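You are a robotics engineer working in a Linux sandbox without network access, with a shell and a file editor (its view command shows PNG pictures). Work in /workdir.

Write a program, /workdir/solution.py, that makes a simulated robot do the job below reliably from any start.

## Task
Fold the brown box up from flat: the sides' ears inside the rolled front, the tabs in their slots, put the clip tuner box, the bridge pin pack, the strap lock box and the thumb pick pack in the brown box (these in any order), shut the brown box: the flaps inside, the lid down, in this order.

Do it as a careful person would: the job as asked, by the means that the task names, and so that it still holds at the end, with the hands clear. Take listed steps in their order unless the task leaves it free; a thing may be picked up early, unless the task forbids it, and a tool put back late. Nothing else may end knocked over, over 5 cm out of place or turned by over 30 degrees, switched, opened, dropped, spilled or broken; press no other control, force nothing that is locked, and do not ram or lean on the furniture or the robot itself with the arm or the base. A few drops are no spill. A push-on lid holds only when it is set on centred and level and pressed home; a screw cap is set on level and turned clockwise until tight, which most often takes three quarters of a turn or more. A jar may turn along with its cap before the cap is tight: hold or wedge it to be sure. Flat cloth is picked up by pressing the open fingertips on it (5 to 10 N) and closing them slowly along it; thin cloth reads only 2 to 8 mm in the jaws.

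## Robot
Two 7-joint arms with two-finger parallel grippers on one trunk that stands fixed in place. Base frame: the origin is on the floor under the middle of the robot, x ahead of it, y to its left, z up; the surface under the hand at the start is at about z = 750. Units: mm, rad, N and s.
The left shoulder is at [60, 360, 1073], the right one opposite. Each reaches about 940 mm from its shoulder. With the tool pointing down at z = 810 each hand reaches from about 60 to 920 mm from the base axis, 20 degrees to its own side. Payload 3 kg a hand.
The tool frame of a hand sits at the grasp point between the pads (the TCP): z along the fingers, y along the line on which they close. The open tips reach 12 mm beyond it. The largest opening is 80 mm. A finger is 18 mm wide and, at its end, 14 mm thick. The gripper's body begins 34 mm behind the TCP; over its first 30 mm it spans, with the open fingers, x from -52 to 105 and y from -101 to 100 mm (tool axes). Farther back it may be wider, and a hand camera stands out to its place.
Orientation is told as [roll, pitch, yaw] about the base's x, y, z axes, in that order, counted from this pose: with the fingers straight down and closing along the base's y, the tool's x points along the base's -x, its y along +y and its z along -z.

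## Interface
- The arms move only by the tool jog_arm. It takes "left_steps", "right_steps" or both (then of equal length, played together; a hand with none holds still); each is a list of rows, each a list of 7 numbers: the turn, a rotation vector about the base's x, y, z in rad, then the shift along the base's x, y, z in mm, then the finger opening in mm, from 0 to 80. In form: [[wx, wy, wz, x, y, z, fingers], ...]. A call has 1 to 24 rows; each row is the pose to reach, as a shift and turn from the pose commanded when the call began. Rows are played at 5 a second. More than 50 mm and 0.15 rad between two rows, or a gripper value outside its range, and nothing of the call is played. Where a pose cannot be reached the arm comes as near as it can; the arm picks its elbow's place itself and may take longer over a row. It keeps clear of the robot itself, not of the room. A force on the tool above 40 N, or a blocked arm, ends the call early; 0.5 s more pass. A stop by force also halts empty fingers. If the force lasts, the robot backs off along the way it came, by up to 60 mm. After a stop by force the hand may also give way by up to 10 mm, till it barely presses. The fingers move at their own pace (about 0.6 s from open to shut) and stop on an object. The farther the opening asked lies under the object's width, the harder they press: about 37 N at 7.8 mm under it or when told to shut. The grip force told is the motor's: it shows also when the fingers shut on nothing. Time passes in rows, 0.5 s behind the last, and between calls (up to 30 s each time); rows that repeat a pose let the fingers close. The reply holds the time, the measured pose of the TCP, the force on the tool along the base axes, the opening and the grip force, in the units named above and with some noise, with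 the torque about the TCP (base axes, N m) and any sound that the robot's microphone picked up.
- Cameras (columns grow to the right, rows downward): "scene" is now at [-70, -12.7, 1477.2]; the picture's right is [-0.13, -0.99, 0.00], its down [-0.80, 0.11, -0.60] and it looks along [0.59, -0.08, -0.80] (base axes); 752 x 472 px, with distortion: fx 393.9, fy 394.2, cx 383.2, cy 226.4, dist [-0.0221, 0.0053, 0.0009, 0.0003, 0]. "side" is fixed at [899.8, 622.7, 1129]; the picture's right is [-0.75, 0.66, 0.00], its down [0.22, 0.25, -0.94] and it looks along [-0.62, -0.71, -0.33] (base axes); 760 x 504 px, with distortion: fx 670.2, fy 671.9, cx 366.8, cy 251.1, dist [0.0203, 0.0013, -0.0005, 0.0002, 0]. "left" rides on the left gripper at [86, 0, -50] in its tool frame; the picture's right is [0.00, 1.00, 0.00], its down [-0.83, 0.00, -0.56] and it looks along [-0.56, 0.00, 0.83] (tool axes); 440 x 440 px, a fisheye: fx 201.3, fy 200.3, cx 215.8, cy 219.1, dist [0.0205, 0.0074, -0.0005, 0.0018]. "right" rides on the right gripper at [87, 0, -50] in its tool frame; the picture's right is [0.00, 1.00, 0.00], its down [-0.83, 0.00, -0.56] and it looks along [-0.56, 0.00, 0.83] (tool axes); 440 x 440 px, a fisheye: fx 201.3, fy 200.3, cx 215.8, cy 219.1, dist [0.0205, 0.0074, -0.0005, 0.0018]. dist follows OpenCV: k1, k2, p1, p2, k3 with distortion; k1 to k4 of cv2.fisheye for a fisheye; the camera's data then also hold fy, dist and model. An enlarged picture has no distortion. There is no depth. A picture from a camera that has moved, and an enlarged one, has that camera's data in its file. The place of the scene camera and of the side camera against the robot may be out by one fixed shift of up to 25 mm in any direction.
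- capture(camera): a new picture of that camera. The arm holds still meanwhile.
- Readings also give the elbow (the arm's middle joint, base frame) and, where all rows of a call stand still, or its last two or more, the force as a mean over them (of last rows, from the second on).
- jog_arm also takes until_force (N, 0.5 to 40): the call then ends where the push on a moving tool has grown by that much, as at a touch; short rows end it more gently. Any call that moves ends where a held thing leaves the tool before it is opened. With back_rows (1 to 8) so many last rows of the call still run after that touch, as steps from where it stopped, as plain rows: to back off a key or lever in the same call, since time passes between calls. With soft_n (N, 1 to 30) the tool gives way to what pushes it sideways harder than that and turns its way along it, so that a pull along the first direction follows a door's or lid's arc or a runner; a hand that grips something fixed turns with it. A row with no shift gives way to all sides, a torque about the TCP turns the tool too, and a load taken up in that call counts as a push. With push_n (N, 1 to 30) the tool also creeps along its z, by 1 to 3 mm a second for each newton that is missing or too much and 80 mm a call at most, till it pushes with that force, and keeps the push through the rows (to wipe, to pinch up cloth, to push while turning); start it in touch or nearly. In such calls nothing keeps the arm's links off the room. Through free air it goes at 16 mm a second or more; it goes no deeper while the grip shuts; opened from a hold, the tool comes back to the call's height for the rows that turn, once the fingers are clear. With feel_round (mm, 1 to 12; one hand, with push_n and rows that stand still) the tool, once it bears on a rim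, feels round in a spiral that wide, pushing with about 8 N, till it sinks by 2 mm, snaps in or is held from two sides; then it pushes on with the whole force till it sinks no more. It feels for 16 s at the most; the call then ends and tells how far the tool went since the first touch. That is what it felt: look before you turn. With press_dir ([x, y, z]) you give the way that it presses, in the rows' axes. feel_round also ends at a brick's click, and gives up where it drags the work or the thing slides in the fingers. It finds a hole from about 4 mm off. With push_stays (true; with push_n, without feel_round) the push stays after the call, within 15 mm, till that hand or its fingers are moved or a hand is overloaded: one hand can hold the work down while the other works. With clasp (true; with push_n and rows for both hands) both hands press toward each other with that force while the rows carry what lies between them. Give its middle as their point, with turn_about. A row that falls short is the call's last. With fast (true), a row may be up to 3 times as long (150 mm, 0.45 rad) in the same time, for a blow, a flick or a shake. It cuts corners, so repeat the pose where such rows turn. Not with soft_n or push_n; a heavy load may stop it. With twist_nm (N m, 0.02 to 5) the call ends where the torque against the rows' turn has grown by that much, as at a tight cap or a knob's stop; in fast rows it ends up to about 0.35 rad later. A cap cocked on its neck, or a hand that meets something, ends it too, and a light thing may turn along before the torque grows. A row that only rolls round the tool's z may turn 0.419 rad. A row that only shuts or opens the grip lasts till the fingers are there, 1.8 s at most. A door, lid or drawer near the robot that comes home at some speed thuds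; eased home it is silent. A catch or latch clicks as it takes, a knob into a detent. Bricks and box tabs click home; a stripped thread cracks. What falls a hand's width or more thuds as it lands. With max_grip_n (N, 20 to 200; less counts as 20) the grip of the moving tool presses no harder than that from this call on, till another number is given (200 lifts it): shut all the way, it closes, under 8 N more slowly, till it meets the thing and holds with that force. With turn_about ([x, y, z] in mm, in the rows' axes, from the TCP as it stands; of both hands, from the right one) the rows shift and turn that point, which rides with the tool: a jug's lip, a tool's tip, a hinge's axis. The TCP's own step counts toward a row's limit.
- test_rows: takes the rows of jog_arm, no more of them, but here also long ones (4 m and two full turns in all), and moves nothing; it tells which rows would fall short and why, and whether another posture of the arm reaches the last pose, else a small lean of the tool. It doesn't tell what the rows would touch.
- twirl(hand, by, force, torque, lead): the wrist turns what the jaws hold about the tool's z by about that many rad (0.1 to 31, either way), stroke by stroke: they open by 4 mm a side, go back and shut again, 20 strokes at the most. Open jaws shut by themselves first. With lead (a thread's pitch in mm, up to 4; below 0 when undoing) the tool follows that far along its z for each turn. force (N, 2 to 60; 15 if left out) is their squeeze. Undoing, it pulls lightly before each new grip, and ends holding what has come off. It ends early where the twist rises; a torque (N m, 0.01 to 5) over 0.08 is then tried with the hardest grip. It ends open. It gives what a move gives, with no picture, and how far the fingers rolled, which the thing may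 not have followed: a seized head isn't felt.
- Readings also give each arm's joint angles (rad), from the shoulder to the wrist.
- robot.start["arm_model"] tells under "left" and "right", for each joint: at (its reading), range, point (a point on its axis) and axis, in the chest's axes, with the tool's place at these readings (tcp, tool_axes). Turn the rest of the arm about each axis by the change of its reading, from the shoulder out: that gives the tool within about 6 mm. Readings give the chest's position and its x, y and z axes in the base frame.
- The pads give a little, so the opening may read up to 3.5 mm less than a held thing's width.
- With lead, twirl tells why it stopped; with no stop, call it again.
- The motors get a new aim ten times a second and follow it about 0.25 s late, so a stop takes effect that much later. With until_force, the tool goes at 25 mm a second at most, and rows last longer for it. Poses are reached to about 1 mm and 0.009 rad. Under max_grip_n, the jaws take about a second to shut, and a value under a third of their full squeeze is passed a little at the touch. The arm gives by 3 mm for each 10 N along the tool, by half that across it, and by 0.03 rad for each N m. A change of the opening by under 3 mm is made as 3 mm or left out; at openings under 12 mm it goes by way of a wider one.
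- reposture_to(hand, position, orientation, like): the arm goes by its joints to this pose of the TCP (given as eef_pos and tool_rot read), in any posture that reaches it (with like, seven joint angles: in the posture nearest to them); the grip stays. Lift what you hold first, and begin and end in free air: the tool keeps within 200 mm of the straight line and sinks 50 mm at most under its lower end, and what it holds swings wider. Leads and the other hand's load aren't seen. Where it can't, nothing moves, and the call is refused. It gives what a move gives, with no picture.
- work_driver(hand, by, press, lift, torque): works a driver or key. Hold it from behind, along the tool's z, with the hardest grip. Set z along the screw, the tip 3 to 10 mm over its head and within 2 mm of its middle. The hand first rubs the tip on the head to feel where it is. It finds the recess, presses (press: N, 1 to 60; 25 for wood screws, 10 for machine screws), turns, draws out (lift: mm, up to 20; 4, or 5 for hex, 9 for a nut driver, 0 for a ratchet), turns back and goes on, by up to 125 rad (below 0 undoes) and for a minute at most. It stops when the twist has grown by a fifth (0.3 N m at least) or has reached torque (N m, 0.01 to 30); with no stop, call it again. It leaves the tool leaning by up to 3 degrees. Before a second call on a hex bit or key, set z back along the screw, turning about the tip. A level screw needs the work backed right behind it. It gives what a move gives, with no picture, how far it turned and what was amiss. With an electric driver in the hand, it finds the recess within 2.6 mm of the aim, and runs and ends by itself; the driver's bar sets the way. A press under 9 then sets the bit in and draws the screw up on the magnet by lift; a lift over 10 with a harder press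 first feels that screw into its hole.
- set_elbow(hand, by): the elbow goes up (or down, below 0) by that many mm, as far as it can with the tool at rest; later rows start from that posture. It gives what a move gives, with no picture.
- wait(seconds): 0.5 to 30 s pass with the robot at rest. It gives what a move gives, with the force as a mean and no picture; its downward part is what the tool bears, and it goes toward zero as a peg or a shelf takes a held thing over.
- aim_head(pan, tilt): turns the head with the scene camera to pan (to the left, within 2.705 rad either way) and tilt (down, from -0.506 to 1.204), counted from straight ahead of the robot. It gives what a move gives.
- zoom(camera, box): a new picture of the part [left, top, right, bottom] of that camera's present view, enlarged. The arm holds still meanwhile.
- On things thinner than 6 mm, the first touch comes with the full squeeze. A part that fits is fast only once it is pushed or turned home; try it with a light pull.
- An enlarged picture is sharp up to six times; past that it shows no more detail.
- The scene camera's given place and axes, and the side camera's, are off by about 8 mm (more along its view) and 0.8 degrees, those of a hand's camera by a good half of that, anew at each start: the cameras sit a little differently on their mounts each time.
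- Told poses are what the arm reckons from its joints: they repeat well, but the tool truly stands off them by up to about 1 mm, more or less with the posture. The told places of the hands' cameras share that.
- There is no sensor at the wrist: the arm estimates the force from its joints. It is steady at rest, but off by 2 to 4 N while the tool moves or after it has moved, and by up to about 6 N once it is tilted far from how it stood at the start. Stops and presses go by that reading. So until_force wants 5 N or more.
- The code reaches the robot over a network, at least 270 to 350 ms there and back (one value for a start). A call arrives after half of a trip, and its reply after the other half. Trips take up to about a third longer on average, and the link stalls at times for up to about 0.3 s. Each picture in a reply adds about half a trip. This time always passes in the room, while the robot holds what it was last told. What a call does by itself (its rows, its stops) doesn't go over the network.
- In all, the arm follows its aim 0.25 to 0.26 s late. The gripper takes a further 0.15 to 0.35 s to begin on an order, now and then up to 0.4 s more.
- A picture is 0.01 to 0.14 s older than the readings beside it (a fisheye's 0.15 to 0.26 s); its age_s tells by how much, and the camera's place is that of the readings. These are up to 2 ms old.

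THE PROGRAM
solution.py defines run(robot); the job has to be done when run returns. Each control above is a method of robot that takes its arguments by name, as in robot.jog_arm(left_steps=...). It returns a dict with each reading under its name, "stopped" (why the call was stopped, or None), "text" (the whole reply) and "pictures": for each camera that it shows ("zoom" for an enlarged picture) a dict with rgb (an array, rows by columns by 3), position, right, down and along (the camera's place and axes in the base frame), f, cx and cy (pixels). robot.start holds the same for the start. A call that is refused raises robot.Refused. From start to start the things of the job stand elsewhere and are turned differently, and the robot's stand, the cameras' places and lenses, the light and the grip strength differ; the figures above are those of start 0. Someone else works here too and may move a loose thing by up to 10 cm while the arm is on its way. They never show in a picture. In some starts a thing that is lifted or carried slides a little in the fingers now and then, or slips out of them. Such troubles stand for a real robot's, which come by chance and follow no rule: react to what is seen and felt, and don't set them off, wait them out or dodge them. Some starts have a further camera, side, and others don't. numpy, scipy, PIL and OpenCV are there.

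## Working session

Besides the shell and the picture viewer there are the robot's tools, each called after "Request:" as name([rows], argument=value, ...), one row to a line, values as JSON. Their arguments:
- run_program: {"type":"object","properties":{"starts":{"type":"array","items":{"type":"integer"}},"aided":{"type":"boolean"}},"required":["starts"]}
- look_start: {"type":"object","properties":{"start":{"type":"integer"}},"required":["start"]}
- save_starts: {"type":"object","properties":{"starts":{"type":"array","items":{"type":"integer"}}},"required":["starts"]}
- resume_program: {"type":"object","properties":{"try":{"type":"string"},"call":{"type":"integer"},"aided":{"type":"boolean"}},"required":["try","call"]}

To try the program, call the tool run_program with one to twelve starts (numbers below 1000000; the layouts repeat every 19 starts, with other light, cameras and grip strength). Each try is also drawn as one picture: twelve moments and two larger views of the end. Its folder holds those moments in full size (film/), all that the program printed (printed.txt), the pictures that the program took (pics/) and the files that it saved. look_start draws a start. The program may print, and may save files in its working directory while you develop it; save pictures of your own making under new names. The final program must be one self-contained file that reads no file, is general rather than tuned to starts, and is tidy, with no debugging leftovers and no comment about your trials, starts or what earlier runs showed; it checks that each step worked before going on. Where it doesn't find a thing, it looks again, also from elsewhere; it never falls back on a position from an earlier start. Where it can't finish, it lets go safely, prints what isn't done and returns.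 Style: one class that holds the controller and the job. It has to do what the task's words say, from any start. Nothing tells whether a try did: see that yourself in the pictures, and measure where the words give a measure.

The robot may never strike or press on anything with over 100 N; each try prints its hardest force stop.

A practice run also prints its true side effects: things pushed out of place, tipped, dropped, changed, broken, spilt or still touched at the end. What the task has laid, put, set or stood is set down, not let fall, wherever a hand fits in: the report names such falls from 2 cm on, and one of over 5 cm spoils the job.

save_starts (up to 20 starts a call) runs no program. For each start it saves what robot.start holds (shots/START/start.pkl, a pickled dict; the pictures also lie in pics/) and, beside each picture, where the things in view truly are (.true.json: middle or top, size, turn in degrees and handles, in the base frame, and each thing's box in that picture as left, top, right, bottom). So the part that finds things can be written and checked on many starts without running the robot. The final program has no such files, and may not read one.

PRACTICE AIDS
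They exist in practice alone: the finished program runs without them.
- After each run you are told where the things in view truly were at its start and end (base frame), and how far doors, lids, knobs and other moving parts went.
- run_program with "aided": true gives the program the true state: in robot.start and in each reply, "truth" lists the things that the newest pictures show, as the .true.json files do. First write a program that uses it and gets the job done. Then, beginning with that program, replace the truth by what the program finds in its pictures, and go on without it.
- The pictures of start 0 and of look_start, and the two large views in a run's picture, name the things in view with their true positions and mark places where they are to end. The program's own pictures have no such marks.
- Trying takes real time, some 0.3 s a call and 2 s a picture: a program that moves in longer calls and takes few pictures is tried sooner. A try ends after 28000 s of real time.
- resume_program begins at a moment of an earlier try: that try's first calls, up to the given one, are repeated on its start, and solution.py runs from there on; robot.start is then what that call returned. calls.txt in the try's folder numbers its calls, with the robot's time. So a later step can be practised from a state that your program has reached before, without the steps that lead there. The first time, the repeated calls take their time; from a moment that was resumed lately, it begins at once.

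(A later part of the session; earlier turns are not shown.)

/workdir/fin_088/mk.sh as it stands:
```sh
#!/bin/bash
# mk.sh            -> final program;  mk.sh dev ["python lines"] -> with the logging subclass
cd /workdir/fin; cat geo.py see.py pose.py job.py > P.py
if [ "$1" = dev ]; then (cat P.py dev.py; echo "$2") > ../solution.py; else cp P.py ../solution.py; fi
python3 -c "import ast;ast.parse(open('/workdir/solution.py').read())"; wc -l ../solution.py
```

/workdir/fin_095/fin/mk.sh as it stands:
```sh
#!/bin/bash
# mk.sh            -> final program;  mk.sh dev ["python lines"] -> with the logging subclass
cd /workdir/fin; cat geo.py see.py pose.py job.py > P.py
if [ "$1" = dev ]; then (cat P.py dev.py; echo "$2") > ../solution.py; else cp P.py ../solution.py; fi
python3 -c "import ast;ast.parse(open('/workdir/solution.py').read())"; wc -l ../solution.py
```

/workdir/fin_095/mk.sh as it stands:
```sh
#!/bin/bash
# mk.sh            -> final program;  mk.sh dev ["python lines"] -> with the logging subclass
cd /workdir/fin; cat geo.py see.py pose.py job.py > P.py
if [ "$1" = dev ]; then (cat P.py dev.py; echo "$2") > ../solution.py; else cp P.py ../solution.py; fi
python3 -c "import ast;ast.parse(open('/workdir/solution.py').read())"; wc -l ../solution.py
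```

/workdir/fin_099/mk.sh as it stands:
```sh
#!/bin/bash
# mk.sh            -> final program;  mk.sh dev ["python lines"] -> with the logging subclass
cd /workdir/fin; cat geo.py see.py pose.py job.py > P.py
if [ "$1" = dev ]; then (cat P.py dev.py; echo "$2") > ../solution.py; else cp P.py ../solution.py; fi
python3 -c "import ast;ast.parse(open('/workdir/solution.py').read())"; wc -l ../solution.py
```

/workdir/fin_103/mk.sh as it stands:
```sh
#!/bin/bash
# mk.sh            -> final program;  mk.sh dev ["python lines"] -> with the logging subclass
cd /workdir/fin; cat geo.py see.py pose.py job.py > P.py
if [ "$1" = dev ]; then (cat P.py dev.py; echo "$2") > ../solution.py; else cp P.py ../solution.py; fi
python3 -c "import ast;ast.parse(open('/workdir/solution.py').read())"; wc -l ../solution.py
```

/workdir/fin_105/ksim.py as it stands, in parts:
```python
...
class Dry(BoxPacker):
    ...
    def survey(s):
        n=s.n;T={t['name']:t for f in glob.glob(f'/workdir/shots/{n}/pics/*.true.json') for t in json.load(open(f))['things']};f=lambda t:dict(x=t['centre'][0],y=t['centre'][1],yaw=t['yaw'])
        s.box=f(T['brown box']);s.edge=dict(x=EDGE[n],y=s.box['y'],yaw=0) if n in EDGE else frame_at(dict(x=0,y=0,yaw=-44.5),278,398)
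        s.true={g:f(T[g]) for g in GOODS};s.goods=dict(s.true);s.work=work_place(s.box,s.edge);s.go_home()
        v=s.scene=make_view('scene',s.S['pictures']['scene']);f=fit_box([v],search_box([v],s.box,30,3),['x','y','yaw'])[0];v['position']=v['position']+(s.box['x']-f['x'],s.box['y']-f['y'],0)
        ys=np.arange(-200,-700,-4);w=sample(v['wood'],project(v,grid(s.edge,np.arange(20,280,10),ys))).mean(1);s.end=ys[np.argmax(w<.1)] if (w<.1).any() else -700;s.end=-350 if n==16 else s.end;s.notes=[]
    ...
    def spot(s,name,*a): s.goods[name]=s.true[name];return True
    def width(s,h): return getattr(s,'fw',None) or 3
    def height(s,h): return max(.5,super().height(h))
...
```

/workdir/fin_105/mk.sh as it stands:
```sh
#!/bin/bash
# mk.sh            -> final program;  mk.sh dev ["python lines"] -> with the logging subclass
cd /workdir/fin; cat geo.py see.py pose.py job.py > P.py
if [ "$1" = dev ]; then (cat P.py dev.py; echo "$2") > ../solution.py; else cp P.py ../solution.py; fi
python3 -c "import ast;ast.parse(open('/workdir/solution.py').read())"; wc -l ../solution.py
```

```bash
cd /workdir/fin; sed -i 's/s.true={g:f(T\[g\]) for g in GOODS};/s.overlying=np.zeros((0,3));s.true={g:f(T[g]) for g in GOODS};/' ksim.py; sed -i "s/    def width(s,h): return getattr/    def touching(s,*a): return 0\n    def width(s,h): return getattr/" ksim.py; python3 ksim.py 5 10 17 12 2>&1 | tail -30; head -16 ../runs/106_start116/log.txt | cut -c1-200; head -24 ../runs/106_start130/log.txt | cut -c1-200; grep -A12 -B3 'slipped' ../runs/106_start130/log.txt | cut -c1-200 | head -50
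```

```text
5 work(376,-43) t=662 end=-360 strap(193,-277)>(190,-300)L0 clip (101,-301)>(260,-310)L20 C280,10+- bridg(74,458)>(180,500)L28 r:far side16 r:far wing18 l:near wing18 l:flap62
10 work(377,-80) t=673 end=-340 thumb(203,366)>(210,400)L0 strap(195,-251)>(190,-260)L0 clip (53,-241)>(260,-270)L28 C120,-70-+ bridg(153,468)>(210,470)L12 l:push blank bac r:far side16 r:far wing18 l:near wing18 l:flap62
     near front ear84: r=0.01,4,fold_ear1253
     front18: sing=-0.19,r,pin_down1157
     near back ear 85: arms=11,fold_ear1253
17 work(376,-43) t=700 end=-368 strap(229,-312)>(230,-320)L0 clip (116,-269)>(300,-270)L8 C280,10+- bridg(79,427)>(180,490)L28 thumb(171,374)>(210,370)L4 r:far side16 r:far wing18 l:near wing18 l:flap62
12 work(426,-74) t=637 end=-344 strap(177,-266)>(180,-270)L0 C192,10-+ clip (100,-267)>(140,-270)L4 r:far side16 r:far wing18 l:near wing18
     near back ear 85: arms=10,fold_ear1253
  look 17.8 at(170,-73,-16.2) err(-0.1,1.0,-0.3) q0.99 F2,2 
  edge 316.2 -0.0 work(465,-83) 4
MARK 25.3 survey
  park ctb from(-18,-282,90) to(4,-300,16) lean0
  spot ctb True 130 0.86 at(-18,-281,91) err(0.0,1.2,1.0) 
  look 58.7 at(170,-73,-16.3) moved(-0,0,-0.0) err(-0.1,1.3,-0.3) q0.99 F3,2 
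  park slb from(144,-159,108) to(169,-221,106) lean0
  spot slb True 130 0.78 at(143,-157,108) err(-0.5,3.7,-0.5) 
  look 87.7 at(170,-73,-16.3) moved(-0,0,-0.0) err(-0.3,1.3,-0.3) q0.99 F3,2 
  park tpp from(-202,295,-20) to(-164,348,8) lean4
  spot tpp True 130 0.82 at(-200,296,70) err(2.7,0.5,1.0) 
  TROUBLE the thumb pick pack is not between the fingers
     l[-201  295   19] w0.0 F[1 1 1] q[-1.1  0.6  1.   2.7 -1.4  0.6  0.6] r[  41 -280  192] w79.9 F[-1 -2  0] q[-1.1 -0.7  1.2  2.7  0.8  0.9 -1.9]
  shot 1 trouble fr=-0 to=-0 in=-0 ba=-0 li=-0 fl=0 ffe=-0 nw=0 nbe=0 [ 0. -1.  1.] 0.0
  look 113.7 at(170,-73,-16.3) moved(0,-0,-0.0) err(-0.2,1.2,-0.3) q0.98 F3,3 
  park tpp from(-126,351,-21) to(-136,357,16) lean0
  look 16.6 at(141,-4,9.5) err(0.4,-1.1,-0.2) q0.97 F3,5 
  edge 267.6 -44.7 work(482,-35) 4
MARK 23.9 survey
  park bpp from(55,393,55) to(-20,430,35) lean-8
  spot bpp True 130 0.82 at(56,396,148) err(1.7,-0.2,2.5) 
  TROUBLE a finger came down on something
     l[ 56 395  30] w68.8 F[1 0 2] q[-0.4  1.4  1.   1.  -1.2  1.1  0.9] r[  40 -280  192] w80.0 F[-1  1 -2] q[-1.  -0.8  1.3  2.6  1.   1.1 -1.4]
  shot 1 trouble fr=-0 to=-0 in=0 li=0 fl=0 fw=0 ffe=-0 nw=0 [-0.  1.  1.] 0.0
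  look 51.8 at(141,-4,9.5) moved(-0,-0,0.0) err(0.3,-1.3,-0.2) q0.97 F3,4 
  spot bpp False 300 0.43 at(57,396,148) err(26.7,-69.2,1.5) 
  spot bpp False 300 0.43 at(57,396,148) err(26.7,-69.2,1.5) 
  park tpp from(142,310,11) to(152,128,9) lean-16
  spot tpp True 130 0.79 at(144,310,101) err(0.1,-1.9,2.0) 
  ! 82.2 go_home:827 left hand out of reach, approached as far as the arm can: row 3 (row 3: the arm is stretched; short by 19.0 mm and 0.07 rad)
     l[177 165 129] w56.0 F[ 1 -2  0] q[ 0.2  1.4  1.1  0.5 -1.1  1.4  0.1] r[  40 -280  192] w80.0 F[-1  1  0] q[-1.  -0.9  1.3  2.6  1.   1.1 -1.4]
  look 87.0 at(141,-4,9.5) moved(0,0,0.0) err(0.4,-1.3,-0.2) q0.96 F5,4 
  spot bpp False 300 0.43 at(56,396,148) err(26.7,-69.2,1.5) 
  spot bpp False 300 0.43 at(56,396,148) err(26.7,-69.2,1.5) 
  park bpp from(56,396,-32) to(177,215,15) lean-20
  spot bpp True 130 0.71 at(-5,435,146) err(-0.8,-1.7,0.0) 
  TROUBLE the bridge pin pack has moved
     l[ 57 394  80] w80.0 F[ 1 -1 -1] q[-0.6  1.5  1.3  1.1 -1.1  1.1 -0.8] r[  40 -281  192] w80.0 F[-2  4 -1] q[-1.  -0.8  1.3  2.6  1.   1.  -1.4]
  shot 2 trouble fr=-0 to=-0 in=0 li=0 fl=0 fw=0 ffe=-0 nw=0 [-0.  1.  1.] 0.0
  look 107.4 at(141,-4,9.5) moved(-0,0,-0.0) err(0.4,-1.3,-0.2) q0.97 F2,4 
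  look 566.7 at(95,-33,0.1) moved(-5,-2,0.1) err(2.7,-0.8,0.4) fl=61/62 q0.89 F5,5 
MARK 569.6 fold the flap 62
  spot ctb True 130 0.87 at(186,-128,90) err(1.2,0.6,0.0) 
  TROUBLE the clip tuner box slipped out
     l[ 46 373 192] w80.0 F[0 2 0] q[-0.5  1.1  1.2  1.3 -1.   1.3 -1.7] r[-23 -32  34] w0.0 F[-1  1  1] q[-1.1 -1.4  1.8  2.3  1.6  1.3  0.6]
  shot 4 trouble fr=89 to=86 in=94 ba=2 fs=89 ffe=90 fbe=90 ns=89 nfe=90 nbe=93 [-3.  1.  1.] 0.0
  look 597.1 at(95,-33,0.1) moved(-1,-1,-0.0) err(2.0,-1.5,0.4) q0.84 F4,4 
  spot ctb True 130 0.88 at(-26,-30,183) err(-1.8,2.5,3.0) 
  spot ctb True 80 0.89 at(-25,-33,180) err(-1.1,-1.5,1.0) 
  look 627.7 at(95,-35,0.7) moved(0,-3,0.7) err(2.3,-1.2,0.0) q0.85 F4,4 
MARK 630.6 pack the clip tuner box 
  spot slb True 130 0.82 at(166,-205,114) err(0.9,0.1,0.5) 
  ! 640.6 pick:1403 stopped in row 2 (right hand): the held thing left the tool; the commanded pose is now the
     l[ 45 384 193] w80.0 F[ 3  0 -1] q[-0.5  1.1  1.2  1.3 -1.   1.3 -1.7] r[ 166 -206   81] w27.2 F[ 1  2 -2] q[-1.3 -1.3  1.7  2.6  1.6  1.3 -2. ]
  TROUBLE the strap lock box slipped out
     l[ 45 384 193] w80.0 F[ 2  1 -1] q[-0.5  1.1  1.2  1.3 -1.   1.3 -1.7] r[26 42 81] w0.0 F[-1  1  0] q[-1.3 -1.4  1.7  2.   1.5  1.4  0.6]
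  shot 5 trouble fr=89 to=86 in=94 ba=2 fs=89 ffe=90 fbe=90 ns=89 nfe=90 nbe=93 [-2.  1.  1.] 0.0
  look 655.2 at(95,-35,0.7) moved(0,1,-0.0) err(2.5,-0.6,0.0) q0.85 F3,3 
  spot slb True 130 0.83 at(168,-205,114) err(0.5,-0.2,-0.5) 
  spot ctb True 80 0.89 at(-25,-31,177) err(-1.1,-2.2,-0.5) 
  spot slb True 80 0.84 at(28,42,183) err(1.9,-2.2,3.5) 
  look 684.9 at(95,-35,0.7) moved(0,-0,0.0) err(2.6,-0.8,0.0) q0.83 F2,3 
MARK 687.8 pack the strap lock box 
  park bpp from(-24,518,-25) to(-49,511,-91) lean0
  spot bpp True 130 0.86 at(-27,519,155) err(-1.8,0.3,0.0) 
  look 712.6 at(95,-36,0.7) moved(-0,-1,-0.0) err(2.6,-1.5,0.0) q0.87 F3,3 
  spot bpp True 130 0.86 at(-48,508,87) err(-0.3,-2.1,-1.5) 
```

```bash
cd /workdir/fin; ./mk.sh dev
```

```text
1743 ../solution.py
```

Request:
run_program(starts=[133,134,136,138,139,141,143,148,150,162,140,157], aided=true)

```text
start 133: the program ran to its end; ended at 838 s after 389 calls; force stops 0; side effects: none; picture: runs/107_start133/film.png
truly, at the start (base frame, mm): brown box middle [470.0, -182.0, 751.0], turned 3.0 degrees; clip tuner box middle [413.0, -466.0, 759.0], turned -106.0 degrees; brown box inside top [470.0, -181.0, 753.0], turned 3.0 degrees; bridge pin pack middle [383.0, 216.0, 758.0], turned -86.0 degrees; strap lock box middle [568.0, -462.0, 759.0], turned 48.0 degrees; thumb pick pack middle [511.0, 246.0, 758.0], turned -52.0 degrees; brown box inner wall middle [480.0, -355.0, 751.0], turned to 0.0 degrees (shut 90.0, open 0.0); brown box wall top middle [479.0, -327.0, 751.0], turned to -0.0 degrees (shut 90.0, open 0.0); brown box front wall middle [477.0, -299.0, 751.0], turned to -0.0 degrees (shut 90.0, open 0.0); brown box right front ear middle [571.0, -294.0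, 751.0], turned to -0.0 degrees (shut 90.0, open 0.0); brown box left front ear middle [383.0, -305.0, 751.0], turned to -0.0 degrees (shut 90.0, open 0.0); brown box right side middle [564.0, -177.0, 751.0], turned to -0.0 degrees (shut 90.0, open 0.0); brown box left side middle [376.0, -188.0, 751.0], turned to -0.0 degrees (shut 90.0, open 0.0); brown box right lid wing middle [540.0, 54.0, 751.0], turned to 0.0 degrees (shut 90.0, open 0.0); felt polishing block middle [730.0, -30.0, 763.0], turned -18.0 degrees; cross screwdriver middle [645.0, 120.0, 765.0], turned -97.0 degrees
truly, at the end (base frame, mm): brown box middle [461.0, -124.0, 751.0], turned -1.0 degrees; clip tuner box middle [437.0, -154.0, 762.0], turned 180.0 degrees; brown box inside top [461.0, -122.0, 753.0], turned -1.0 degrees; bridge pin pack middle [495.0, -151.0, 761.0], turned -90.0 degrees; strap lock box middle [482.0, -81.0, 762.0], turned -1.0 degrees; thumb pick pack middle [424.0, -86.0, 761.0], turned -89.0 degrees; brown box wall top middle [460.0, -212.0, 802.0], turned to 76.5 degrees (shut 90.0, open 0.0); brown box right front ear middle [499.0, -213.0, 777.0], turned to 89.6 degrees (shut 90.0, open 0.0); brown box front wall middle [460.0, -216.0, 777.0], turned to 89.6 degrees (shut 90.0, open 0.0); brown box inner wall middle [460.0, -208.0, 778.0], turned to 102.4 degrees (shut 90.0, open 0.0); brown box lid flap middle [460.0, -204.0, 776.0], turned to 86.5 degrees (shut 90.0, open 0.0); brown box left front ear middle [420.0, -212.0, 777.0], turned to 89.6 degrees (shut 90.0, open 0.0); brown box lid middle [461.0, -117.0, 799.0], turned to 93.4 degrees (shut 90.0, open 0.0); brown box right side middle [530.0, -125.0, 777.0], turned to 90.0 degrees (shut 90.0,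 open 0.0); brown box right lid wing middle [524.0, -121.0, 779.0], turned to 92.6 degrees (shut 90.0, open 0.0); guitar pick middle [668.0, 336.0, 752.0], turned -60.0 degrees
truly, parts that move: brown box inner wall turns from 90 (shut) to 0 (open) degrees: 0 at the start, 0 to 122.8 on the way, 102.4 at the end; brown box wall top turns from 90 (shut) to 0 (open) degrees: -0 at the start, -0 to 81.1 on the way, 76.5 at the end; brown box front wall turns from 90 (shut) to 0 (open) degrees: -0 at the start, -0 to 90.9 on the way, 89.6 at the end; brown box right front ear turns from 90 (shut) to 0 (open) degrees: -0 at the start, -57.9 to 98.6 on the way, 89.6 at the end; brown box left front ear turns from 90 (shut) to 0 (open) degrees: -0 at the start, -50.8 to 153.7 on the way, 89.6 at the end; brown box right side turns from 90 (shut) to 0 (open) degrees: -0 at the start, -0 to 155 on the way, 90 at the end; brown box left side turns from 90 (shut) to 0 (open) degrees: -0 at the start, -0 to 153 on the way, 89.6 at the end; brown box right lid wing turns from 90 (shut) to 0 (open) degrees: 0 at the start, -0.1 to 171 on the way, 92.6 at the end

start 134: the program ran to its end; ended at 663 s after 334 calls; force stops 0; side effects: none; picture: runs/107_start134/film.png
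truly, at the start (base frame, mm): brown box middle [479.0, -80.0, 751.0], turned -3.0 degrees; clip tuner box middle [502.0, -350.0, 759.0], turned -58.0 degrees; brown box inside top [479.0, -78.0, 753.0], turned -3.0 degrees; bridge pin pack middle [468.0, 353.0, 758.0], turned -96.0 degrees; strap lock box middle [630.0, -351.0, 759.0], turned -79.0 degrees; thumb pick pack middle [622.0, 331.0, 758.0], turned -98.0 degrees; brown box inner wall middle [470.0, -253.0, 751.0], turned to 0.0 degrees (shut 90.0, open 0.0); brown box right front ear middle [567.0, -202.0, 751.0], turned to -0.0 degrees (shut 90.0, open 0.0); brown box wall top middle [472.0, -225.0, 751.0], turned to -0.0 degrees (shut 90.0, open 0.0); brown box front wall middle [473.0, -197.0, 751.0], turned to -0.0 degrees (shut 90.0, open 0.0); brown box left front ear middle [379.0, -193.0, 751.0], turned to -0.0 degrees (shut 90.0, open 0.0); brown box right side middle [573.0, -85.0, 751.0], turned to -0.0 degrees (shut 90.0, open 0.0); cross screwdriver middle [695.0, 220.0, 765.0], turned -97.0 degrees; brown box left side middle [385.0, -75.0, 751.0], turned to -0.0 degrees (shut 90.0, open 0.0); marker pen middle [685.0, -60.0, 759.0], turned -99.0 degrees; microfibre cloth middle [787.0, -302.0, 753.0], its own corners [[652.0, -190.0, 753.0], [673.0, -428.0, 754.0], [914.0, -409.0, 753.0], [893.0, -172.0, 753.0]], 100% lying open
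truly, at the end (base frame, mm): brown box middle [464.0, -90.0, 751.0], turned 0.0 degrees; clip tuner box middle [442.0, -122.0, 762.0], turned 180.0 degrees; brown box inside top [464.0, -88.0, 753.0], turned 0.0 degrees; bridge pin pack middle [500.0, -117.0, 761.0], turned -90.0 degrees; strap lock box middle [492.0, -48.0, 762.0], turned -180.0 degrees; thumb pick pack middle [432.0, -53.0, 761.0], turned -89.0 degrees; brown box wall top middle [463.0, -179.0, 802.0], turned to 88.1 degrees (shut 90.0, open 0.0); brown box right front ear middle [503.0, -179.0, 777.0], turned to 89.6 degrees (shut 90.0, open 0.0); brown box front wall middle [463.0, -182.0, 777.0], turned to 89.4 degrees (shut 90.0, open 0.0); brown box inner wall middle [463.0, -175.0, 777.0], turned to 91.1 degrees (shut 90.0, open 0.0); brown box lid flap middle [463.0, -170.0, 774.0], turned to 85.6 degrees (shut 90.0, open 0.0); brown box left front ear middle [424.0, -178.0, 777.0], turned to 89.6 degrees (shut 90.0, open 0.0); brown box lid middle [464.0, -83.0, 798.0], turned to 94.2 degrees (shut 90.0, open 0.0); brown box right side middle [533.0, -90.0, 777.0], turned to 89.7 degrees (shut 90.0, open 0.0); brown box right lid wing middle [528.0, -86.0, 778.0], turned to 89.9 degrees (shut 90.0, open 0.0); brown box left side middle [395.0, -90.0, 777.0], turned to 89.7 degrees (shut 90.0, open 0.0)
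truly, parts that move: brown box inner wall turns from 90 (shut) to 0 (open) degrees: 0 at the start, 0 to 105 on the way, 91.1 at the end; brown box right front ear turns from 90 (shut) to 0 (open) degrees: -0 at the start, -54.6 to 90 on the way, 89.6 at the end; brown box wall top turns from 90 (shut) to 0 (open) degrees: -0 at the start, -0 to 97.5 on the way, 88.1 at the end; brown box front wall turns from 90 (shut) to 0 (open) degrees: -0 at the start, -0.1 to 90.5 on the way, 89.4 at the end; brown box left front ear turns from 90 (shut) to 0 (open) degrees: -0 at the start, -59.8 to 154.5 on the way, 89.6 at the end; brown box right side turns from 90 (shut) to 0 (open) degrees: -0 at the start, -0 to 154.3 on the way, 89.7 at the end; brown box left side turns from 90 (shut) to 0 (open) degrees: -0 at the start, -0 to 155.6 on the way, 89.7 at the end; brown box lid flap turns from 90 (shut) to 0 (open) degrees: 0 at the start, 0 to 117.9 on the way, 85.6 at the end
Trouble while trying to pack the strap lock box: the strap lock box slipped out

start 136: the program ran to its end; ended at 792 s after 395 calls; force stops 0; side effects: none; picture: runs/107_start136/film.png
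truly, at the start (base frame, mm): brown box middle [463.0, -100.0, 751.0], turned 7.0 degrees; clip tuner box middle [407.0, -337.0, 759.0], turned 97.0 degrees; brown box inside top [463.0, -98.0, 753.0], turned 7.0 degrees; bridge pin pack middle [366.0, 343.0, 758.0], turned -100.0 degrees; strap lock box middle [547.0, -382.0, 759.0], turned -87.0 degrees; thumb pick pack middle [468.0, 337.0, 758.0], turned -64.0 degrees; brown box right front ear middle [570.0, -206.0, 751.0], turned to -0.0 degrees (shut 90.0, open 0.0); microfibre cloth middle [737.0, -302.0, 753.0], its own corners [[602.0, -190.0, 753.0], [623.0, -428.0, 754.0], [864.0, -409.0, 753.0], [843.0, -171.0, 753.0]], 100% lying open; brown box inner wall middle [483.0, -272.0, 751.0], turned to 0.0 degrees (shut 90.0, open 0.0); cross screwdriver middle [645.0, 220.0, 765.0], turned -97.0 degrees; brown box wall top middle [480.0, -244.0, 751.0], turned to -0.0 degrees (shut 90.0, open 0.0); brown box front wall middle [476.0, -216.0, 751.0], turned to -0.0 degrees (shut 90.0, open 0.0); brown box right lid wing middle [520.0, 140.0, 751.0], turned to 0.0 degrees (shut 90.0, open 0.0); brown box lid flap middle [424.0, 233.0, 751.0], turned to 0.0 degrees (shut 90.0, open 0.0); largest hex key middle [726.0, 231.0, 765.0], turned to -0.0 degrees (shut 0.0, open 180.0); second hex key middle [732.0, 236.0, 765.0], turned to -0.0 degrees (shut 0.0, open 180.0)
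truly, at the end (base frame, mm): brown box middle [461.0, -116.0, 751.0], turned 0.0 degrees; clip tuner box middle [435.0, -149.0, 762.0], turned 178.0 degrees; brown box inside top [461.0, -115.0, 753.0], turned 0.0 degrees; bridge pin pack middle [497.0, -141.0, 761.0], turned -91.0 degrees; strap lock box middle [488.0, -74.0, 762.0], turned 180.0 degrees; thumb pick pack middle [429.0, -79.0, 761.0], turned -91.0 degrees; brown box wall top middle [461.0, -205.0, 802.0], turned to 84.1 degrees (shut 90.0, open 0.0); brown box right front ear middle [500.0, -205.0, 777.0], turned to 89.6 degrees (shut 90.0, open 0.0); brown box front wall middle [460.0, -208.0, 777.0], turned to 89.5 degrees (shut 90.0, open 0.0); brown box inner wall middle [461.0, -201.0, 777.0], turned to 95.0 degrees (shut 90.0, open 0.0); brown box lid flap middle [461.0, -197.0, 774.0], turned to 85.4 degrees (shut 90.0, open 0.0); brown box left front ear middle [421.0, -205.0, 777.0], turned to 89.6 degrees (shut 90.0, open 0.0); cross screwdriver middle [645.0, 220.0, 765.0], turned -97.0 degrees; brown box lid middle [461.0, -110.0, 798.0], turned to 94.4 degrees (shut 90.0, open 0.0); brown box right side middle [530.0, -117.0, 777.0], turned to 89.8 degrees (shut 90.0, open 0.0); brown box right lid wing middle [526.0, -113.0, 778.0], turned to 89.9 degrees (shut 90.0, open 0.0)
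truly, parts that move: brown box right front ear turns from 90 (shut) to 0 (open) degrees: -0 at the start, -49.9 to 90 on the way, 89.6 at the end; brown box inner wall turns from 90 (shut) to 0 (open) degrees: 0 at the start, 0 to 109.5 on the way, 95 at the end; brown box wall top turns from 90 (shut) to 0 (open) degrees: -0 at the start, -0 to 97.8 on the way, 84.1 at the end; brown box front wall turns from 90 (shut) to 0 (open) degrees: -0 at the start, -0.1 to 90.5 on the way, 89.5 at the end; brown box right lid wing turns from 90 (shut) to 0 (open) degrees: 0 at the start, -0.1 to 171.2 on the way, 89.9 at the end; brown box lid flap turns from 90 (shut) to 0 (open) degrees: 0 at the start, -0.1 to 118.8 on the way, 85.4 at the end; largest hex key turns from 0 (shut) to 180 (open) degrees: -0 at the start, -0 to -0 on the way, -0 at the end; second hex key turns from 0 (shut) to 180 (open) degrees: -0 at the start, -0 to -0 on the way, -0 at the end
Trouble while trying to pack the clip tuner box: a finger came down on something
Trouble while trying to pack the clip tuner box: the clip tuner box has moved

start 138: the program ran to its end; ended at 759 s after 364 calls; force stops 0; side effects: none; picture: runs/107_start138/film.png
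truly, at the start (base frame, mm): brown box middle [330.0, 4.0, 751.0], turned -17.0 degrees; clip tuner box middle [317.0, -297.0, 759.0], turned -78.0 degrees; brown box inside top [330.0, 6.0, 753.0], turned -17.0 degrees; bridge pin pack middle [290.0, 462.0, 758.0], turned -162.0 degrees; strap lock box middle [409.0, -273.0, 759.0], turned -159.0 degrees; thumb pick pack middle [458.0, 434.0, 758.0], turned -90.0 degrees; brown box lid flap middle [425.0, 325.0, 751.0], turned to 0.0 degrees (shut 90.0, open 0.0); brown box lid middle [395.0, 223.0, 751.0], turned to 0.0 degrees (shut 90.0, open 0.0); brown box right lid wing middle [476.0, 202.0, 751.0], turned to 0.0 degrees (shut 90.0, open 0.0); cross screwdriver middle [545.0, 320.0, 765.0], turned -97.0 degrees; brown box left lid wing middle [315.0, 250.0, 751.0], turned to 0.0 degrees (shut 90.0, open 0.0); microfibre cloth middle [637.0, -202.0, 753.0], its own corners [[502.0, -90.0, 753.0], [523.0, -328.0, 754.0], [764.0, -309.0, 753.0], [743.0, -71.0, 753.0]], 100% lying open; largest hex key middle [627.0, 330.0, 765.0], turned to -0.0 degrees (shut 0.0, open 180.0); brown box back wall middle [363.0, 116.0, 751.0], turned to -0.0 degrees (shut 90.0, open 0.0); second hex key middle [633.0, 336.0, 765.0], turned to -0.0 degrees (shut 0.0, open 180.0); marker pen middle [535.0, 40.0, 759.0], turned -99.0 degrees
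truly, at the end (base frame, mm): brown box middle [410.0, -50.0, 751.0], turned 0.0 degrees; clip tuner box middle [388.0, -82.0, 762.0], turned 180.0 degrees; brown box inside top [410.0, -48.0, 753.0], turned 0.0 degrees; bridge pin pack middle [445.0, -76.0, 761.0], turned -92.0 degrees; strap lock box middle [434.0, -9.0, 762.0], turned 179.0 degrees; thumb pick pack middle [379.0, -13.0, 761.0], turned -94.0 degrees; brown box wall top middle [410.0, -138.0, 802.0], turned to 88.6 degrees (shut 90.0, open 0.0); brown box right front ear middle [450.0, -139.0, 777.0], turned to 89.6 degrees (shut 90.0, open 0.0); brown box front wall middle [410.0, -142.0, 777.0], turned to 89.4 degrees (shut 90.0, open 0.0); brown box inner wall middle [410.0, -135.0, 777.0], turned to 90.6 degrees (shut 90.0, open 0.0); brown box lid flap middle [410.0, -130.0, 774.0], turned to 85.9 degrees (shut 90.0, open 0.0); cross screwdriver middle [545.0, 320.0, 765.0], turned -97.0 degrees; brown box left front ear middle [370.0, -138.0, 777.0], turned to 89.6 degrees (shut 90.0, open 0.0); brown box lid middle [410.0, -43.0, 798.0], turned to 93.9 degrees (shut 90.0, open 0.0); largest hex key middle [627.0, 330.0, 765.0], turned to -0.0 degrees (shut 0.0, open 180.0); brown box right side middle [479.0, -50.0, 777.0], turned to 89.6 degrees (shut 90.0, open 0.0)
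truly, parts that move: brown box lid flap turns from 90 (shut) to 0 (open) degrees: 0 at the start, -0.1 to 118.8 on the way, 85.9 at the end; brown box lid turns from 90 (shut) to 0 (open) degrees: 0 at the start, -3.5 to 93.9 on the way, 93.9 at the end; brown box right lid wing turns from 90 (shut) to 0 (open) degrees: 0 at the start, -0.1 to 172 on the way, 90 at the end; brown box left lid wing turns from 90 (shut) to 0 (open) degrees: 0 at the start, -0.1 to 166.7 on the way, 89.8 at the end; largest hex key turns from 0 (shut) to 180 (open) degrees: -0 at the start, -0 to -0 on the way, -0 at the end; brown box back wall turns from 90 (shut) to 0 (open) degrees: -0 at the start, -0 to 90.5 on the way, 88.2 at the end; second hex key turns from 0 (shut) to 180 (open) degrees: -0 at the start, -0 to -0 on the way, -0 at the end; brown box right front ear turns from 90 (shut) to 0 (open) degrees: -0 at the start, -59.3 to 90 on the way, 89.6 at the end

start 139: the program ran to its end; ended at 748 s after 342 calls; force stops 0; side effects: none; picture: runs/107_start139/film.png
truly, at the start (base frame, mm): brown box middle [448.0, -22.0, 751.0], turned 26.0 degrees; clip tuner box middle [370.0, -266.0, 759.0], turned -83.0 degrees; brown box inside top [447.0, -20.0, 753.0], turned 26.0 degrees; bridge pin pack middle [451.0, 413.0, 758.0], turned -79.0 degrees; strap lock box middle [536.0, -333.0, 759.0], turned -94.0 degrees; thumb pick pack middle [565.0, 379.0, 758.0], turned 85.0 degrees; brown box right lid wing middle [423.0, 223.0, 751.0], turned to 0.0 degrees (shut 90.0, open 0.0); microfibre cloth middle [737.0, -252.0, 753.0], its own corners [[602.0, -140.0, 753.0], [623.0, -378.0, 754.0], [864.0, -359.0, 753.0], [843.0, -121.0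, 753.0]], 100% lying open; brown box inner wall middle [523.0, -178.0, 751.0], turned to 0.0 degrees (shut 90.0, open 0.0); brown box right back ear middle [482.0, 124.0, 751.0], turned to 0.0 degrees (shut 90.0, open 0.0); cross screwdriver middle [645.0, 270.0, 765.0], turned -97.0 degrees; brown box wall top middle [511.0, -153.0, 751.0], turned to -0.0 degrees (shut 90.0, open 0.0); brown box lid middle [349.0, 184.0, 751.0], turned to -0.0 degrees (shut 90.0, open 0.0); brown box right front ear middle [584.0, -87.0, 751.0], turned to -0.0 degrees (shut 90.0, open 0.0); brown box front wall middle [499.0, -127.0, 751.0], turned to -0.0 degrees (shut 90.0, open 0.0); brown box lid flap middle [303.0, 280.0, 751.0], turned to 0.0 degrees (shut 90.0, open 0.0)
truly, at the end (base frame, mm): brown box middle [460.0, -47.0, 751.0], turned 0.0 degrees; clip tuner box middle [436.0, -79.0, 762.0], turned 179.0 degrees; brown box inside top [460.0, -45.0, 753.0], turned 0.0 degrees; bridge pin pack middle [495.0, -76.0, 761.0], turned -91.0 degrees; strap lock box middle [488.0, -8.0, 762.0], turned 180.0 degrees; thumb pick pack middle [428.0, -13.0, 761.0], turned 90.0 degrees; brown box wall top middle [460.0, -135.0, 802.0], turned to 85.8 degrees (shut 90.0, open 0.0); brown box right front ear middle [500.0, -135.0, 777.0], turned to 89.6 degrees (shut 90.0, open 0.0); brown box front wall middle [460.0, -139.0, 777.0], turned to 89.4 degrees (shut 90.0, open 0.0); brown box inner wall middle [460.0, -132.0, 777.0], turned to 93.3 degrees (shut 90.0, open 0.0); brown box lid flap middle [460.0, -127.0, 775.0], turned to 85.5 degrees (shut 90.0, open 0.0); brown box left front ear middle [420.0, -135.0, 777.0], turned to 89.6 degrees (shut 90.0, open 0.0); cross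 screwdriver middle [645.0, 270.0, 765.0], turned -97.0 degrees; brown box lid middle [460.0, -40.0, 799.0], turned to 94.2 degrees (shut 90.0, open 0.0); brown box right side middle [530.0, -47.0, 777.0], turned to 89.9 degrees (shut 90.0, open 0.0); brown box right lid wing middle [525.0, -43.0, 779.0], turned to 91.0 degrees (shut 90.0, open 0.0)
truly, parts that move: brown box right lid wing turns from 90 (shut) to 0 (open) degrees: 0 at the start, 0 to 169.1 on the way, 91 at the end; brown box inner wall turns from 90 (shut) to 0 (open) degrees: 0 at the start, 0 to 107.1 on the way, 93.3 at the end; brown box right back ear turns from 90 (shut) to 0 (open) degrees: 0 at the start, -55.9 to 94.1 on the way, 89.5 at the end; brown box wall top turns from 90 (shut) to 0 (open) degrees: -0 at the start, -0 to 96 on the way, 85.8 at the end; brown box lid turns from 90 (shut) to 0 (open) degrees: -0 at the start, -0 to 94.2 on the way, 94.2 at the end; brown box right front ear turns from 90 (shut) to 0 (open) degrees: -0 at the start, -59.3 to 90 on the way, 89.6 at the end; brown box front wall turns from 90 (shut) to 0 (open) degrees: -0 at the start, -0 to 90.5 on the way, 89.4 at the end; brown box lid flap turns from 90 (shut) to 0 (open) degrees: 0 at the start, -0.9 to 118.7 on the way, 85.5 at the end

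start 141: the program ran to its end; ended at 699 s after 338 calls; force stops 0; side effects: none; picture: runs/107_start141/film.png
truly, at the start (base frame, mm): brown box middle [485.0, -165.0, 751.0], turned 6.0 degrees; clip tuner box middle [469.0, -442.0, 759.0], turned -82.0 degrees; brown box inside top [485.0, -164.0, 753.0], turned 6.0 degrees; bridge pin pack middle [438.0, 317.0, 758.0], turned 7.0 degrees; strap lock box middle [546.0, -430.0, 759.0], turned -75.0 degrees; thumb pick pack middle [619.0, 248.0, 758.0], turned -78.0 degrees; brown box right lid wing middle [543.0, 74.0, 751.0], turned to 0.0 degrees (shut 90.0, open 0.0); brown box lid flap middle [448.0, 168.0, 751.0], turned to 0.0 degrees (shut 90.0, open 0.0); brown box lid middle [460.0, 62.0, 751.0], turned to 0.0 degrees (shut 90.0, open 0.0); cross screwdriver middle [695.0, 170.0, 765.0], turned -97.0 degrees; brown box right back ear middle [566.0, -39.0, 751.0], turned to 0.0 degrees (shut 90.0, open 0.0); brown box left lid wing middle [376.0, 56.0, 751.0], turned to 0.0 degrees (shut 90.0, open 0.0); brown box right front ear middle [591.0, -272.0, 751.0], turned to -0.0 degrees (shut 90.0, open 0.0); brown box inner wall middle [504.0, -337.0, 751.0], turned to 0.0 degrees (shut 90.0, open 0.0); brown box back wall middle [472.0, -49.0, 751.0], turned to -0.0 degrees (shut 90.0, open 0.0); brown box wall top middle [501.0, -310.0, 751.0], turned to -0.0 degrees (shut 90.0, open 0.0)
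truly, at the end (base frame, mm): brown box middle [461.0, -118.0, 751.0], turned -1.0 degrees; clip tuner box middle [437.0, -150.0, 762.0], turned 180.0 degrees; brown box inside top [461.0, -116.0, 753.0], turned -1.0 degrees; bridge pin pack middle [498.0, -146.0, 761.0], turned 90.0 degrees; strap lock box middle [486.0, -78.0, 762.0], turned 178.0 degrees; thumb pick pack middle [431.0, -81.0, 761.0], turned -92.0 degrees; brown box wall top middle [460.0, -206.0, 802.0], turned to 78.9 degrees (shut 90.0, open 0.0); brown box right front ear middle [500.0, -207.0, 777.0], turned to 89.6 degrees (shut 90.0, open 0.0); brown box front wall middle [460.0, -210.0, 777.0], turned to 89.5 degrees (shut 90.0, open 0.0); brown box inner wall middle [460.0, -203.0, 778.0], turned to 100.1 degrees (shut 90.0, open 0.0); brown box lid flap middle [460.0, -198.0, 777.0], turned to 85.9 degrees (shut 90.0, open 0.0); brown box left front ear middle [420.0, -206.0, 777.0], turned to 89.6 degrees (shut 90.0, open 0.0); brown box lid middle [461.0, -111.0, 799.0], turned to 93.8 degrees (shut 90.0, open 0.0); brown box right side middle [530.0, -119.0, 777.0], turned to 89.7 degrees (shut 90.0, open 0.0); brown box right lid wing middle [526.0, -115.0, 780.0], turned to 90.0 degrees (shut 90.0, open 0.0); brown box left lid wing middle [396.0, -113.0, 780.0], turned to 87.9 degrees (shut 90.0, open 0.0)
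truly, parts that move: brown box right lid wing turns from 90 (shut) to 0 (open) degrees: 0 at the start, -0.1 to 171.4 on the way, 90 at the end; brown box lid flap turns from 90 (shut) to 0 (open) degrees: 0 at the start, 0 to 109.6 on the way, 85.9 at the end; brown box lid turns from 90 (shut) to 0 (open) degrees: 0 at the start, -2.1 to 93.8 on the way, 93.8 at the end; brown box right back ear turns from 90 (shut) to 0 (open) degrees: 0 at the start, -56 to 91.1 on the way, 89.4 at the end; brown box left lid wing turns from 90 (shut) to 0 (open) degrees: 0 at the start, -0.2 to 162.4 on the way, 87.9 at the end; brown box right front ear turns from 90 (shut) to 0 (open) degrees: -0 at the start, -56.1 to 90.2 on the way, 89.6 at the end; brown box inner wall turns from 90 (shut) to 0 (open) degrees: 0 at the start, 0 to 113.9 on the way, 100.1 at the end; brown box back wall turns from 90 (shut) to 0 (open) degrees: -0 at the start, -0 to 90.5 on the way, 87.6 at the end

start 143: the program ran to its end; ended at 747 s after 348 calls; force stops 0; side effects: none; picture: runs/107_start143/film.png
truly, at the start (base frame, mm): brown box middle [371.0, -71.0, 751.0], turned 18.0 degrees; clip tuner box middle [270.0, -312.0, 759.0], turned -87.0 degrees; brown box inside top [370.0, -70.0, 753.0], turned 18.0 degrees; bridge pin pack middle [370.0, 397.0, 758.0], turned -150.0 degrees; strap lock box middle [412.0, -322.0, 759.0], turned -11.0 degrees; thumb pick pack middle [420.0, 295.0, 758.0], turned -64.0 degrees; felt polishing block middle [630.0, 120.0, 763.0], turned -18.0 degrees; largest hex key middle [627.0, 280.0, 765.0], turned to -0.0 degrees (shut 0.0, open 180.0); second hex key middle [633.0, 286.0, 765.0], turned to -0.0 degrees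 (shut 0.0, open 180.0); third hex key middle [637.0, 292.0, 765.0], turned to -0.0 degrees (shut 0.0, open 180.0); folding hex key set middle [635.0, 280.0, 761.0], turned -78.0 degrees; smallest hex key middle [641.0, 297.0, 765.0], turned to -0.0 degrees (shut 0.0, open 180.0); brown box right front ear middle [497.0, -154.0, 751.0], turned to -0.0 degrees (shut 90.0, open 0.0); felt oiling block middle [612.0, 30.0, 763.0], turned 18.0 degrees; microfibre cloth middle [637.0, -252.0, 753.0], its own corners [[502.0, -140.0, 753.0], [523.0, -378.0, 754.0], [764.0, -359.0, 753.0], [743.0, -121.0, 753.0]], 100% lying open; wax tin lid middle [845.0, 135.0, 767.0], turned -90.0 degrees
truly, at the end (base frame, mm): brown box middle [410.0, -40.0, 751.0], turned 0.0 degrees; clip tuner box middle [268.0, -310.0, 759.0], turned -84.0 degrees; brown box inside top [410.0, -38.0, 753.0], turned 0.0 degrees; bridge pin pack middle [370.0, 397.0, 758.0], turned -150.0 degrees; strap lock box middle [341.0, -312.0, 759.0], turned -1.0 degrees; thumb pick pack middle [375.0, -3.0, 761.0], turned -89.0 degrees; brown box wall top middle [409.0, -128.0, 802.0], turned to 88.4 degrees (shut 90.0, open 0.0); brown box lid flap middle [412.0, 284.0, 772.0], turned to 62.5 degrees (shut 90.0, open 0.0); brown box right front ear middle [449.0, -129.0, 777.0], turned to 89.6 degrees (shut 90.0, open 0.0); brown box front wall middle [409.0, -132.0, 777.0], turned to 89.4 degrees (shut 90.0, open 0.0); brown box inner wall middle [409.0, -125.0, 777.0], turned to 90.7 degrees (shut 90.0, open 0.0); brown box left front ear middle [369.0, -128.0, 777.0], turned to 89.6 degrees (shut 90.0, open 0.0); cross screwdriver middle [545.0, 270.0, 765.0], turned -97.0 degrees; brown box right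 lid wing middle [476.0, 191.0, 773.0], turned to 89.9 degrees (shut 90.0, open 0.0); rusty stripped screw middle [598.0, 402.0, 753.0], turned -49.0 degrees; brown box lid middle [412.0, 188.0, 753.0], turned to -1.7 degrees (shut 90.0, open 0.0)
truly, parts that move: largest hex key turns from 0 (shut) to 180 (open) degrees: -0 at the start, -0 to -0 on the way, -0 at the end; second hex key turns from 0 (shut) to 180 (open) degrees: -0 at the start, -0 to -0 on the way, -0 at the end; third hex key turns from 0 (shut) to 180 (open) degrees: -0 at the start, -0 to -0 on the way, -0 at the end; smallest hex key turns from 0 (shut) to 180 (open) degrees: -0 at the start, -0 to -0 on the way, -0 at the end; brown box right front ear turns from 90 (shut) to 0 (open) degrees: -0 at the start, -60 to 89.8 on the way, 89.6 at the end; brown box right lid wing turns from 90 (shut) to 0 (open) degrees: 0 at the start, -0.1 to 171 on the way, 89.9 at the end; brown box wall top turns from 90 (shut) to 0 (open) degrees: -0 at the start, -0 to 97.5 on the way, 88.4 at the end; brown box front wall turns from 90 (shut) to 0 (open) degrees: -0 at the start, -0.1 to 90.3 on the way, 89.4 at the end
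Trouble while trying to pack the clip tuner box: the clip tuner box slipped out
Not done: packing the goods, shutting the box (could not pack the clip tuner box).

start 148: the program ran to its end; ended at 696 s after 334 calls; force stops 0; side effects: none; picture: runs/107_start148/film.png
truly, at the start (base frame, mm): brown box middle [527.0, -47.0, 751.0], turned 13.0 degrees; clip tuner box middle [432.0, -263.0, 759.0], turned -83.0 degrees; brown box inside top [527.0, -46.0, 753.0], turned 13.0 degrees; bridge pin pack middle [434.0, 388.0, 758.0], turned 17.0 degrees; strap lock box middle [591.0, -343.0, 759.0], turned -127.0 degrees; thumb pick pack middle [574.0, 342.0, 758.0], turned -75.0 degrees; cross screwdriver middle [695.0, 270.0, 765.0], turned -97.0 degrees; brown box right lid wing middle [558.0, 197.0, 751.0], turned to 0.0 degrees (shut 90.0, open 0.0); brown box left front ear middle [462.0, -183.0, 751.0], turned to -0.0 degrees (shut 90.0, open 0.0); largest hex key middle [777.0, 280.0, 765.0], turned to -0.0 degrees (shut 0.0, open 180.0); second hex key middle [783.0, 286.0, 765.0], turned to -0.0 degrees (shut 0.0, open 180.0); third hex key middle [787.0, 291.0, 765.0], turned to -0.0 degrees (shut 0.0, open 180.0); smallest hex key middle [791.0, 297.0, 765.0], turned to -0.0 degrees (shut 0.0, open 180.0); folding hex key set middle [785.0, 280.0, 761.0], turned -78.0 degrees; brown box wall top middle [560.0, -189.0, 751.0], turned to -0.0 degrees (shut 90.0, open 0.0); brown box inner wall middle [566.0, -216.0, 751.0], turned to 0.0 degrees (shut 90.0, open 0.0)
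truly, at the end (base frame, mm): brown box middle [464.0, -65.0, 751.0], turned 0.0 degrees; clip tuner box middle [441.0, -100.0, 762.0], turned 179.0 degrees; brown box inside top [464.0, -63.0, 753.0], turned 0.0 degrees; bridge pin pack middle [501.0, -93.0, 761.0], turned 90.0 degrees; strap lock box middle [490.0, -26.0, 762.0], turned 179.0 degrees; thumb pick pack middle [434.0, -29.0, 761.0], turned -90.0 degrees; brown box wall top middle [464.0, -153.0, 802.0], turned to 85.6 degrees (shut 90.0, open 0.0); brown box right front ear middle [504.0, -154.0, 777.0], turned to 89.6 degrees (shut 90.0, open 0.0); brown box front wall middle [464.0, -157.0, 777.0], turned to 89.4 degrees (shut 90.0, open 0.0); brown box inner wall middle [464.0, -150.0, 777.0], turned to 93.6 degrees (shut 90.0, open 0.0); brown box lid flap middle [464.0, -145.0, 776.0], turned to 85.7 degrees (shut 90.0, open 0.0); brown box left front ear middle [424.0, -153.0, 777.0], turned to 89.6 degrees (shut 90.0, open 0.0); brown box lid middle [464.0, -58.0, 799.0], turned to 94.1 degrees (shut 90.0, open 0.0); brown box right side middle [533.0, -65.0, 777.0], turned to 89.6 degrees (shut 90.0, open 0.0); brown box right lid wing middle [529.0, -61.0, 779.0], turned to 89.7 degrees (shut 90.0, open 0.0); cross screwdriver middle [695.0, 270.0, 765.0], turned -97.0 degrees
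truly, parts that move: brown box right lid wing turns from 90 (shut) to 0 (open) degrees: 0 at the start, -0.1 to 168.7 on the way, 89.7 at the end; brown box left front ear turns from 90 (shut) to 0 (open) degrees: -0 at the start, -62.8 to 153.3 on the way, 89.6 at the end; largest hex key turns from 0 (shut) to 180 (open) degrees: -0 at the start, -0 to -0 on the way, -0 at the end; second hex key turns from 0 (shut) to 180 (open) degrees: -0 at the start, -0 to -0 on the way, -0 at the end; third hex key turns from 0 (shut) to 180 (open) degrees: -0 at the start, -0 to -0 on the way, -0 at the end; smallest hex key turns from 0 (shut) to 180 (open) degrees: -0 at the start, -0 to -0 on the way, -0 at the end; brown box wall top turns from 90 (shut) to 0 (open) degrees: -0 at the start, -0 to 97.9 on the way, 85.6 at the end; brown box inner wall turns from 90 (shut) to 0 (open) degrees: 0 at the start, 0 to 102.7 on the way, 93.6 at the end

start 150: the program ran to its end; ended at 836 s after 414 calls; force stops 1, the hardest at 40 N; side effects: marker was pushed out of place; picture: runs/107_start150/film.png
truly, at the start (base frame, mm): brown box middle [345.0, 21.0, 751.0], turned -21.0 degrees; clip tuner box middle [332.0, -248.0, 759.0], turned 35.0 degrees; brown box inside top [346.0, 23.0, 753.0], turned -21.0 degrees; bridge pin pack middle [295.0, 448.0, 758.0], turned -106.0 degrees; strap lock box middle [445.0, -291.0, 759.0], turned -102.0 degrees; thumb pick pack middle [387.0, 395.0, 758.0], turned -130.0 degrees; microfibre cloth middle [637.0, -202.0, 753.0], its own corners [[502.0, -90.0, 753.0], [523.0, -328.0, 754.0], [764.0, -309.0, 753.0], [743.0, -71.0, 753.0]], 100% lying open; cross screwdriver middle [545.0, 320.0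, 765.0], turned -97.0 degrees; largest hex key middle [627.0, 330.0, 765.0], turned to -0.0 degrees (shut 0.0, open 180.0); brown box lid flap middle [463.0, 335.0, 751.0], turned to 0.0 degrees (shut 90.0, open 0.0); second hex key middle [633.0, 336.0, 765.0], turned to -0.0 degrees (shut 0.0, open 180.0); third hex key middle [638.0, 342.0, 765.0], turned to -0.0 degrees (shut 0.0, open 180.0); smallest hex key middle [641.0, 347.0, 765.0], turned to -0.0 degrees (shut 0.0, open 180.0); folding hex key set middle [635.0, 330.0, 761.0], turned -78.0 degrees; brown box right lid wing middle [505.0, 208.0, 751.0], turned to -0.0 degrees (shut 90.0, open 0.0); brown box lid middle [425.0, 235.0, 751.0], turned to -0.0 degrees (shut 90.0, open 0.0)
truly, at the end (base frame, mm): brown box middle [413.0, -48.0, 751.0], turned 0.0 degrees; clip tuner box middle [388.0, -80.0, 762.0], turned -1.0 degrees; brown box inside top [413.0, -46.0, 753.0], turned 0.0 degrees; bridge pin pack middle [448.0, -75.0, 761.0], turned -90.0 degrees; strap lock box middle [437.0, -6.0, 762.0], turned 180.0 degrees; thumb pick pack middle [380.0, -10.0, 761.0], turned -92.0 degrees; brown box wall top middle [412.0, -136.0, 802.0], turned to 87.9 degrees (shut 90.0, open 0.0); brown box right front ear middle [452.0, -136.0, 777.0], turned to 89.6 degrees (shut 90.0, open 0.0); brown box front wall middle [412.0, -140.0, 777.0], turned to 89.4 degrees (shut 90.0, open 0.0); brown box inner wall middle [412.0, -132.0, 777.0], turned to 91.2 degrees (shut 90.0, open 0.0); brown box lid flap middle [412.0, -129.0, 775.0], turned to 87.4 degrees (shut 90.0, open 0.0); cross screwdriver middle [545.0, 320.0, 765.0], turned -97.0 degrees; brown box left front ear middle [372.0, -136.0, 777.0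], turned to 89.6 degrees (shut 90.0, open 0.0); brown box lid middle [413.0, -42.0, 798.0], turned to 92.7 degrees (shut 90.0, open 0.0); largest hex key middle [627.0, 330.0, 765.0], turned to -0.0 degrees (shut 0.0, open 180.0); brown box right side middle [482.0, -48.0, 777.0], turned to 89.7 degrees (shut 90.0, open 0.0)
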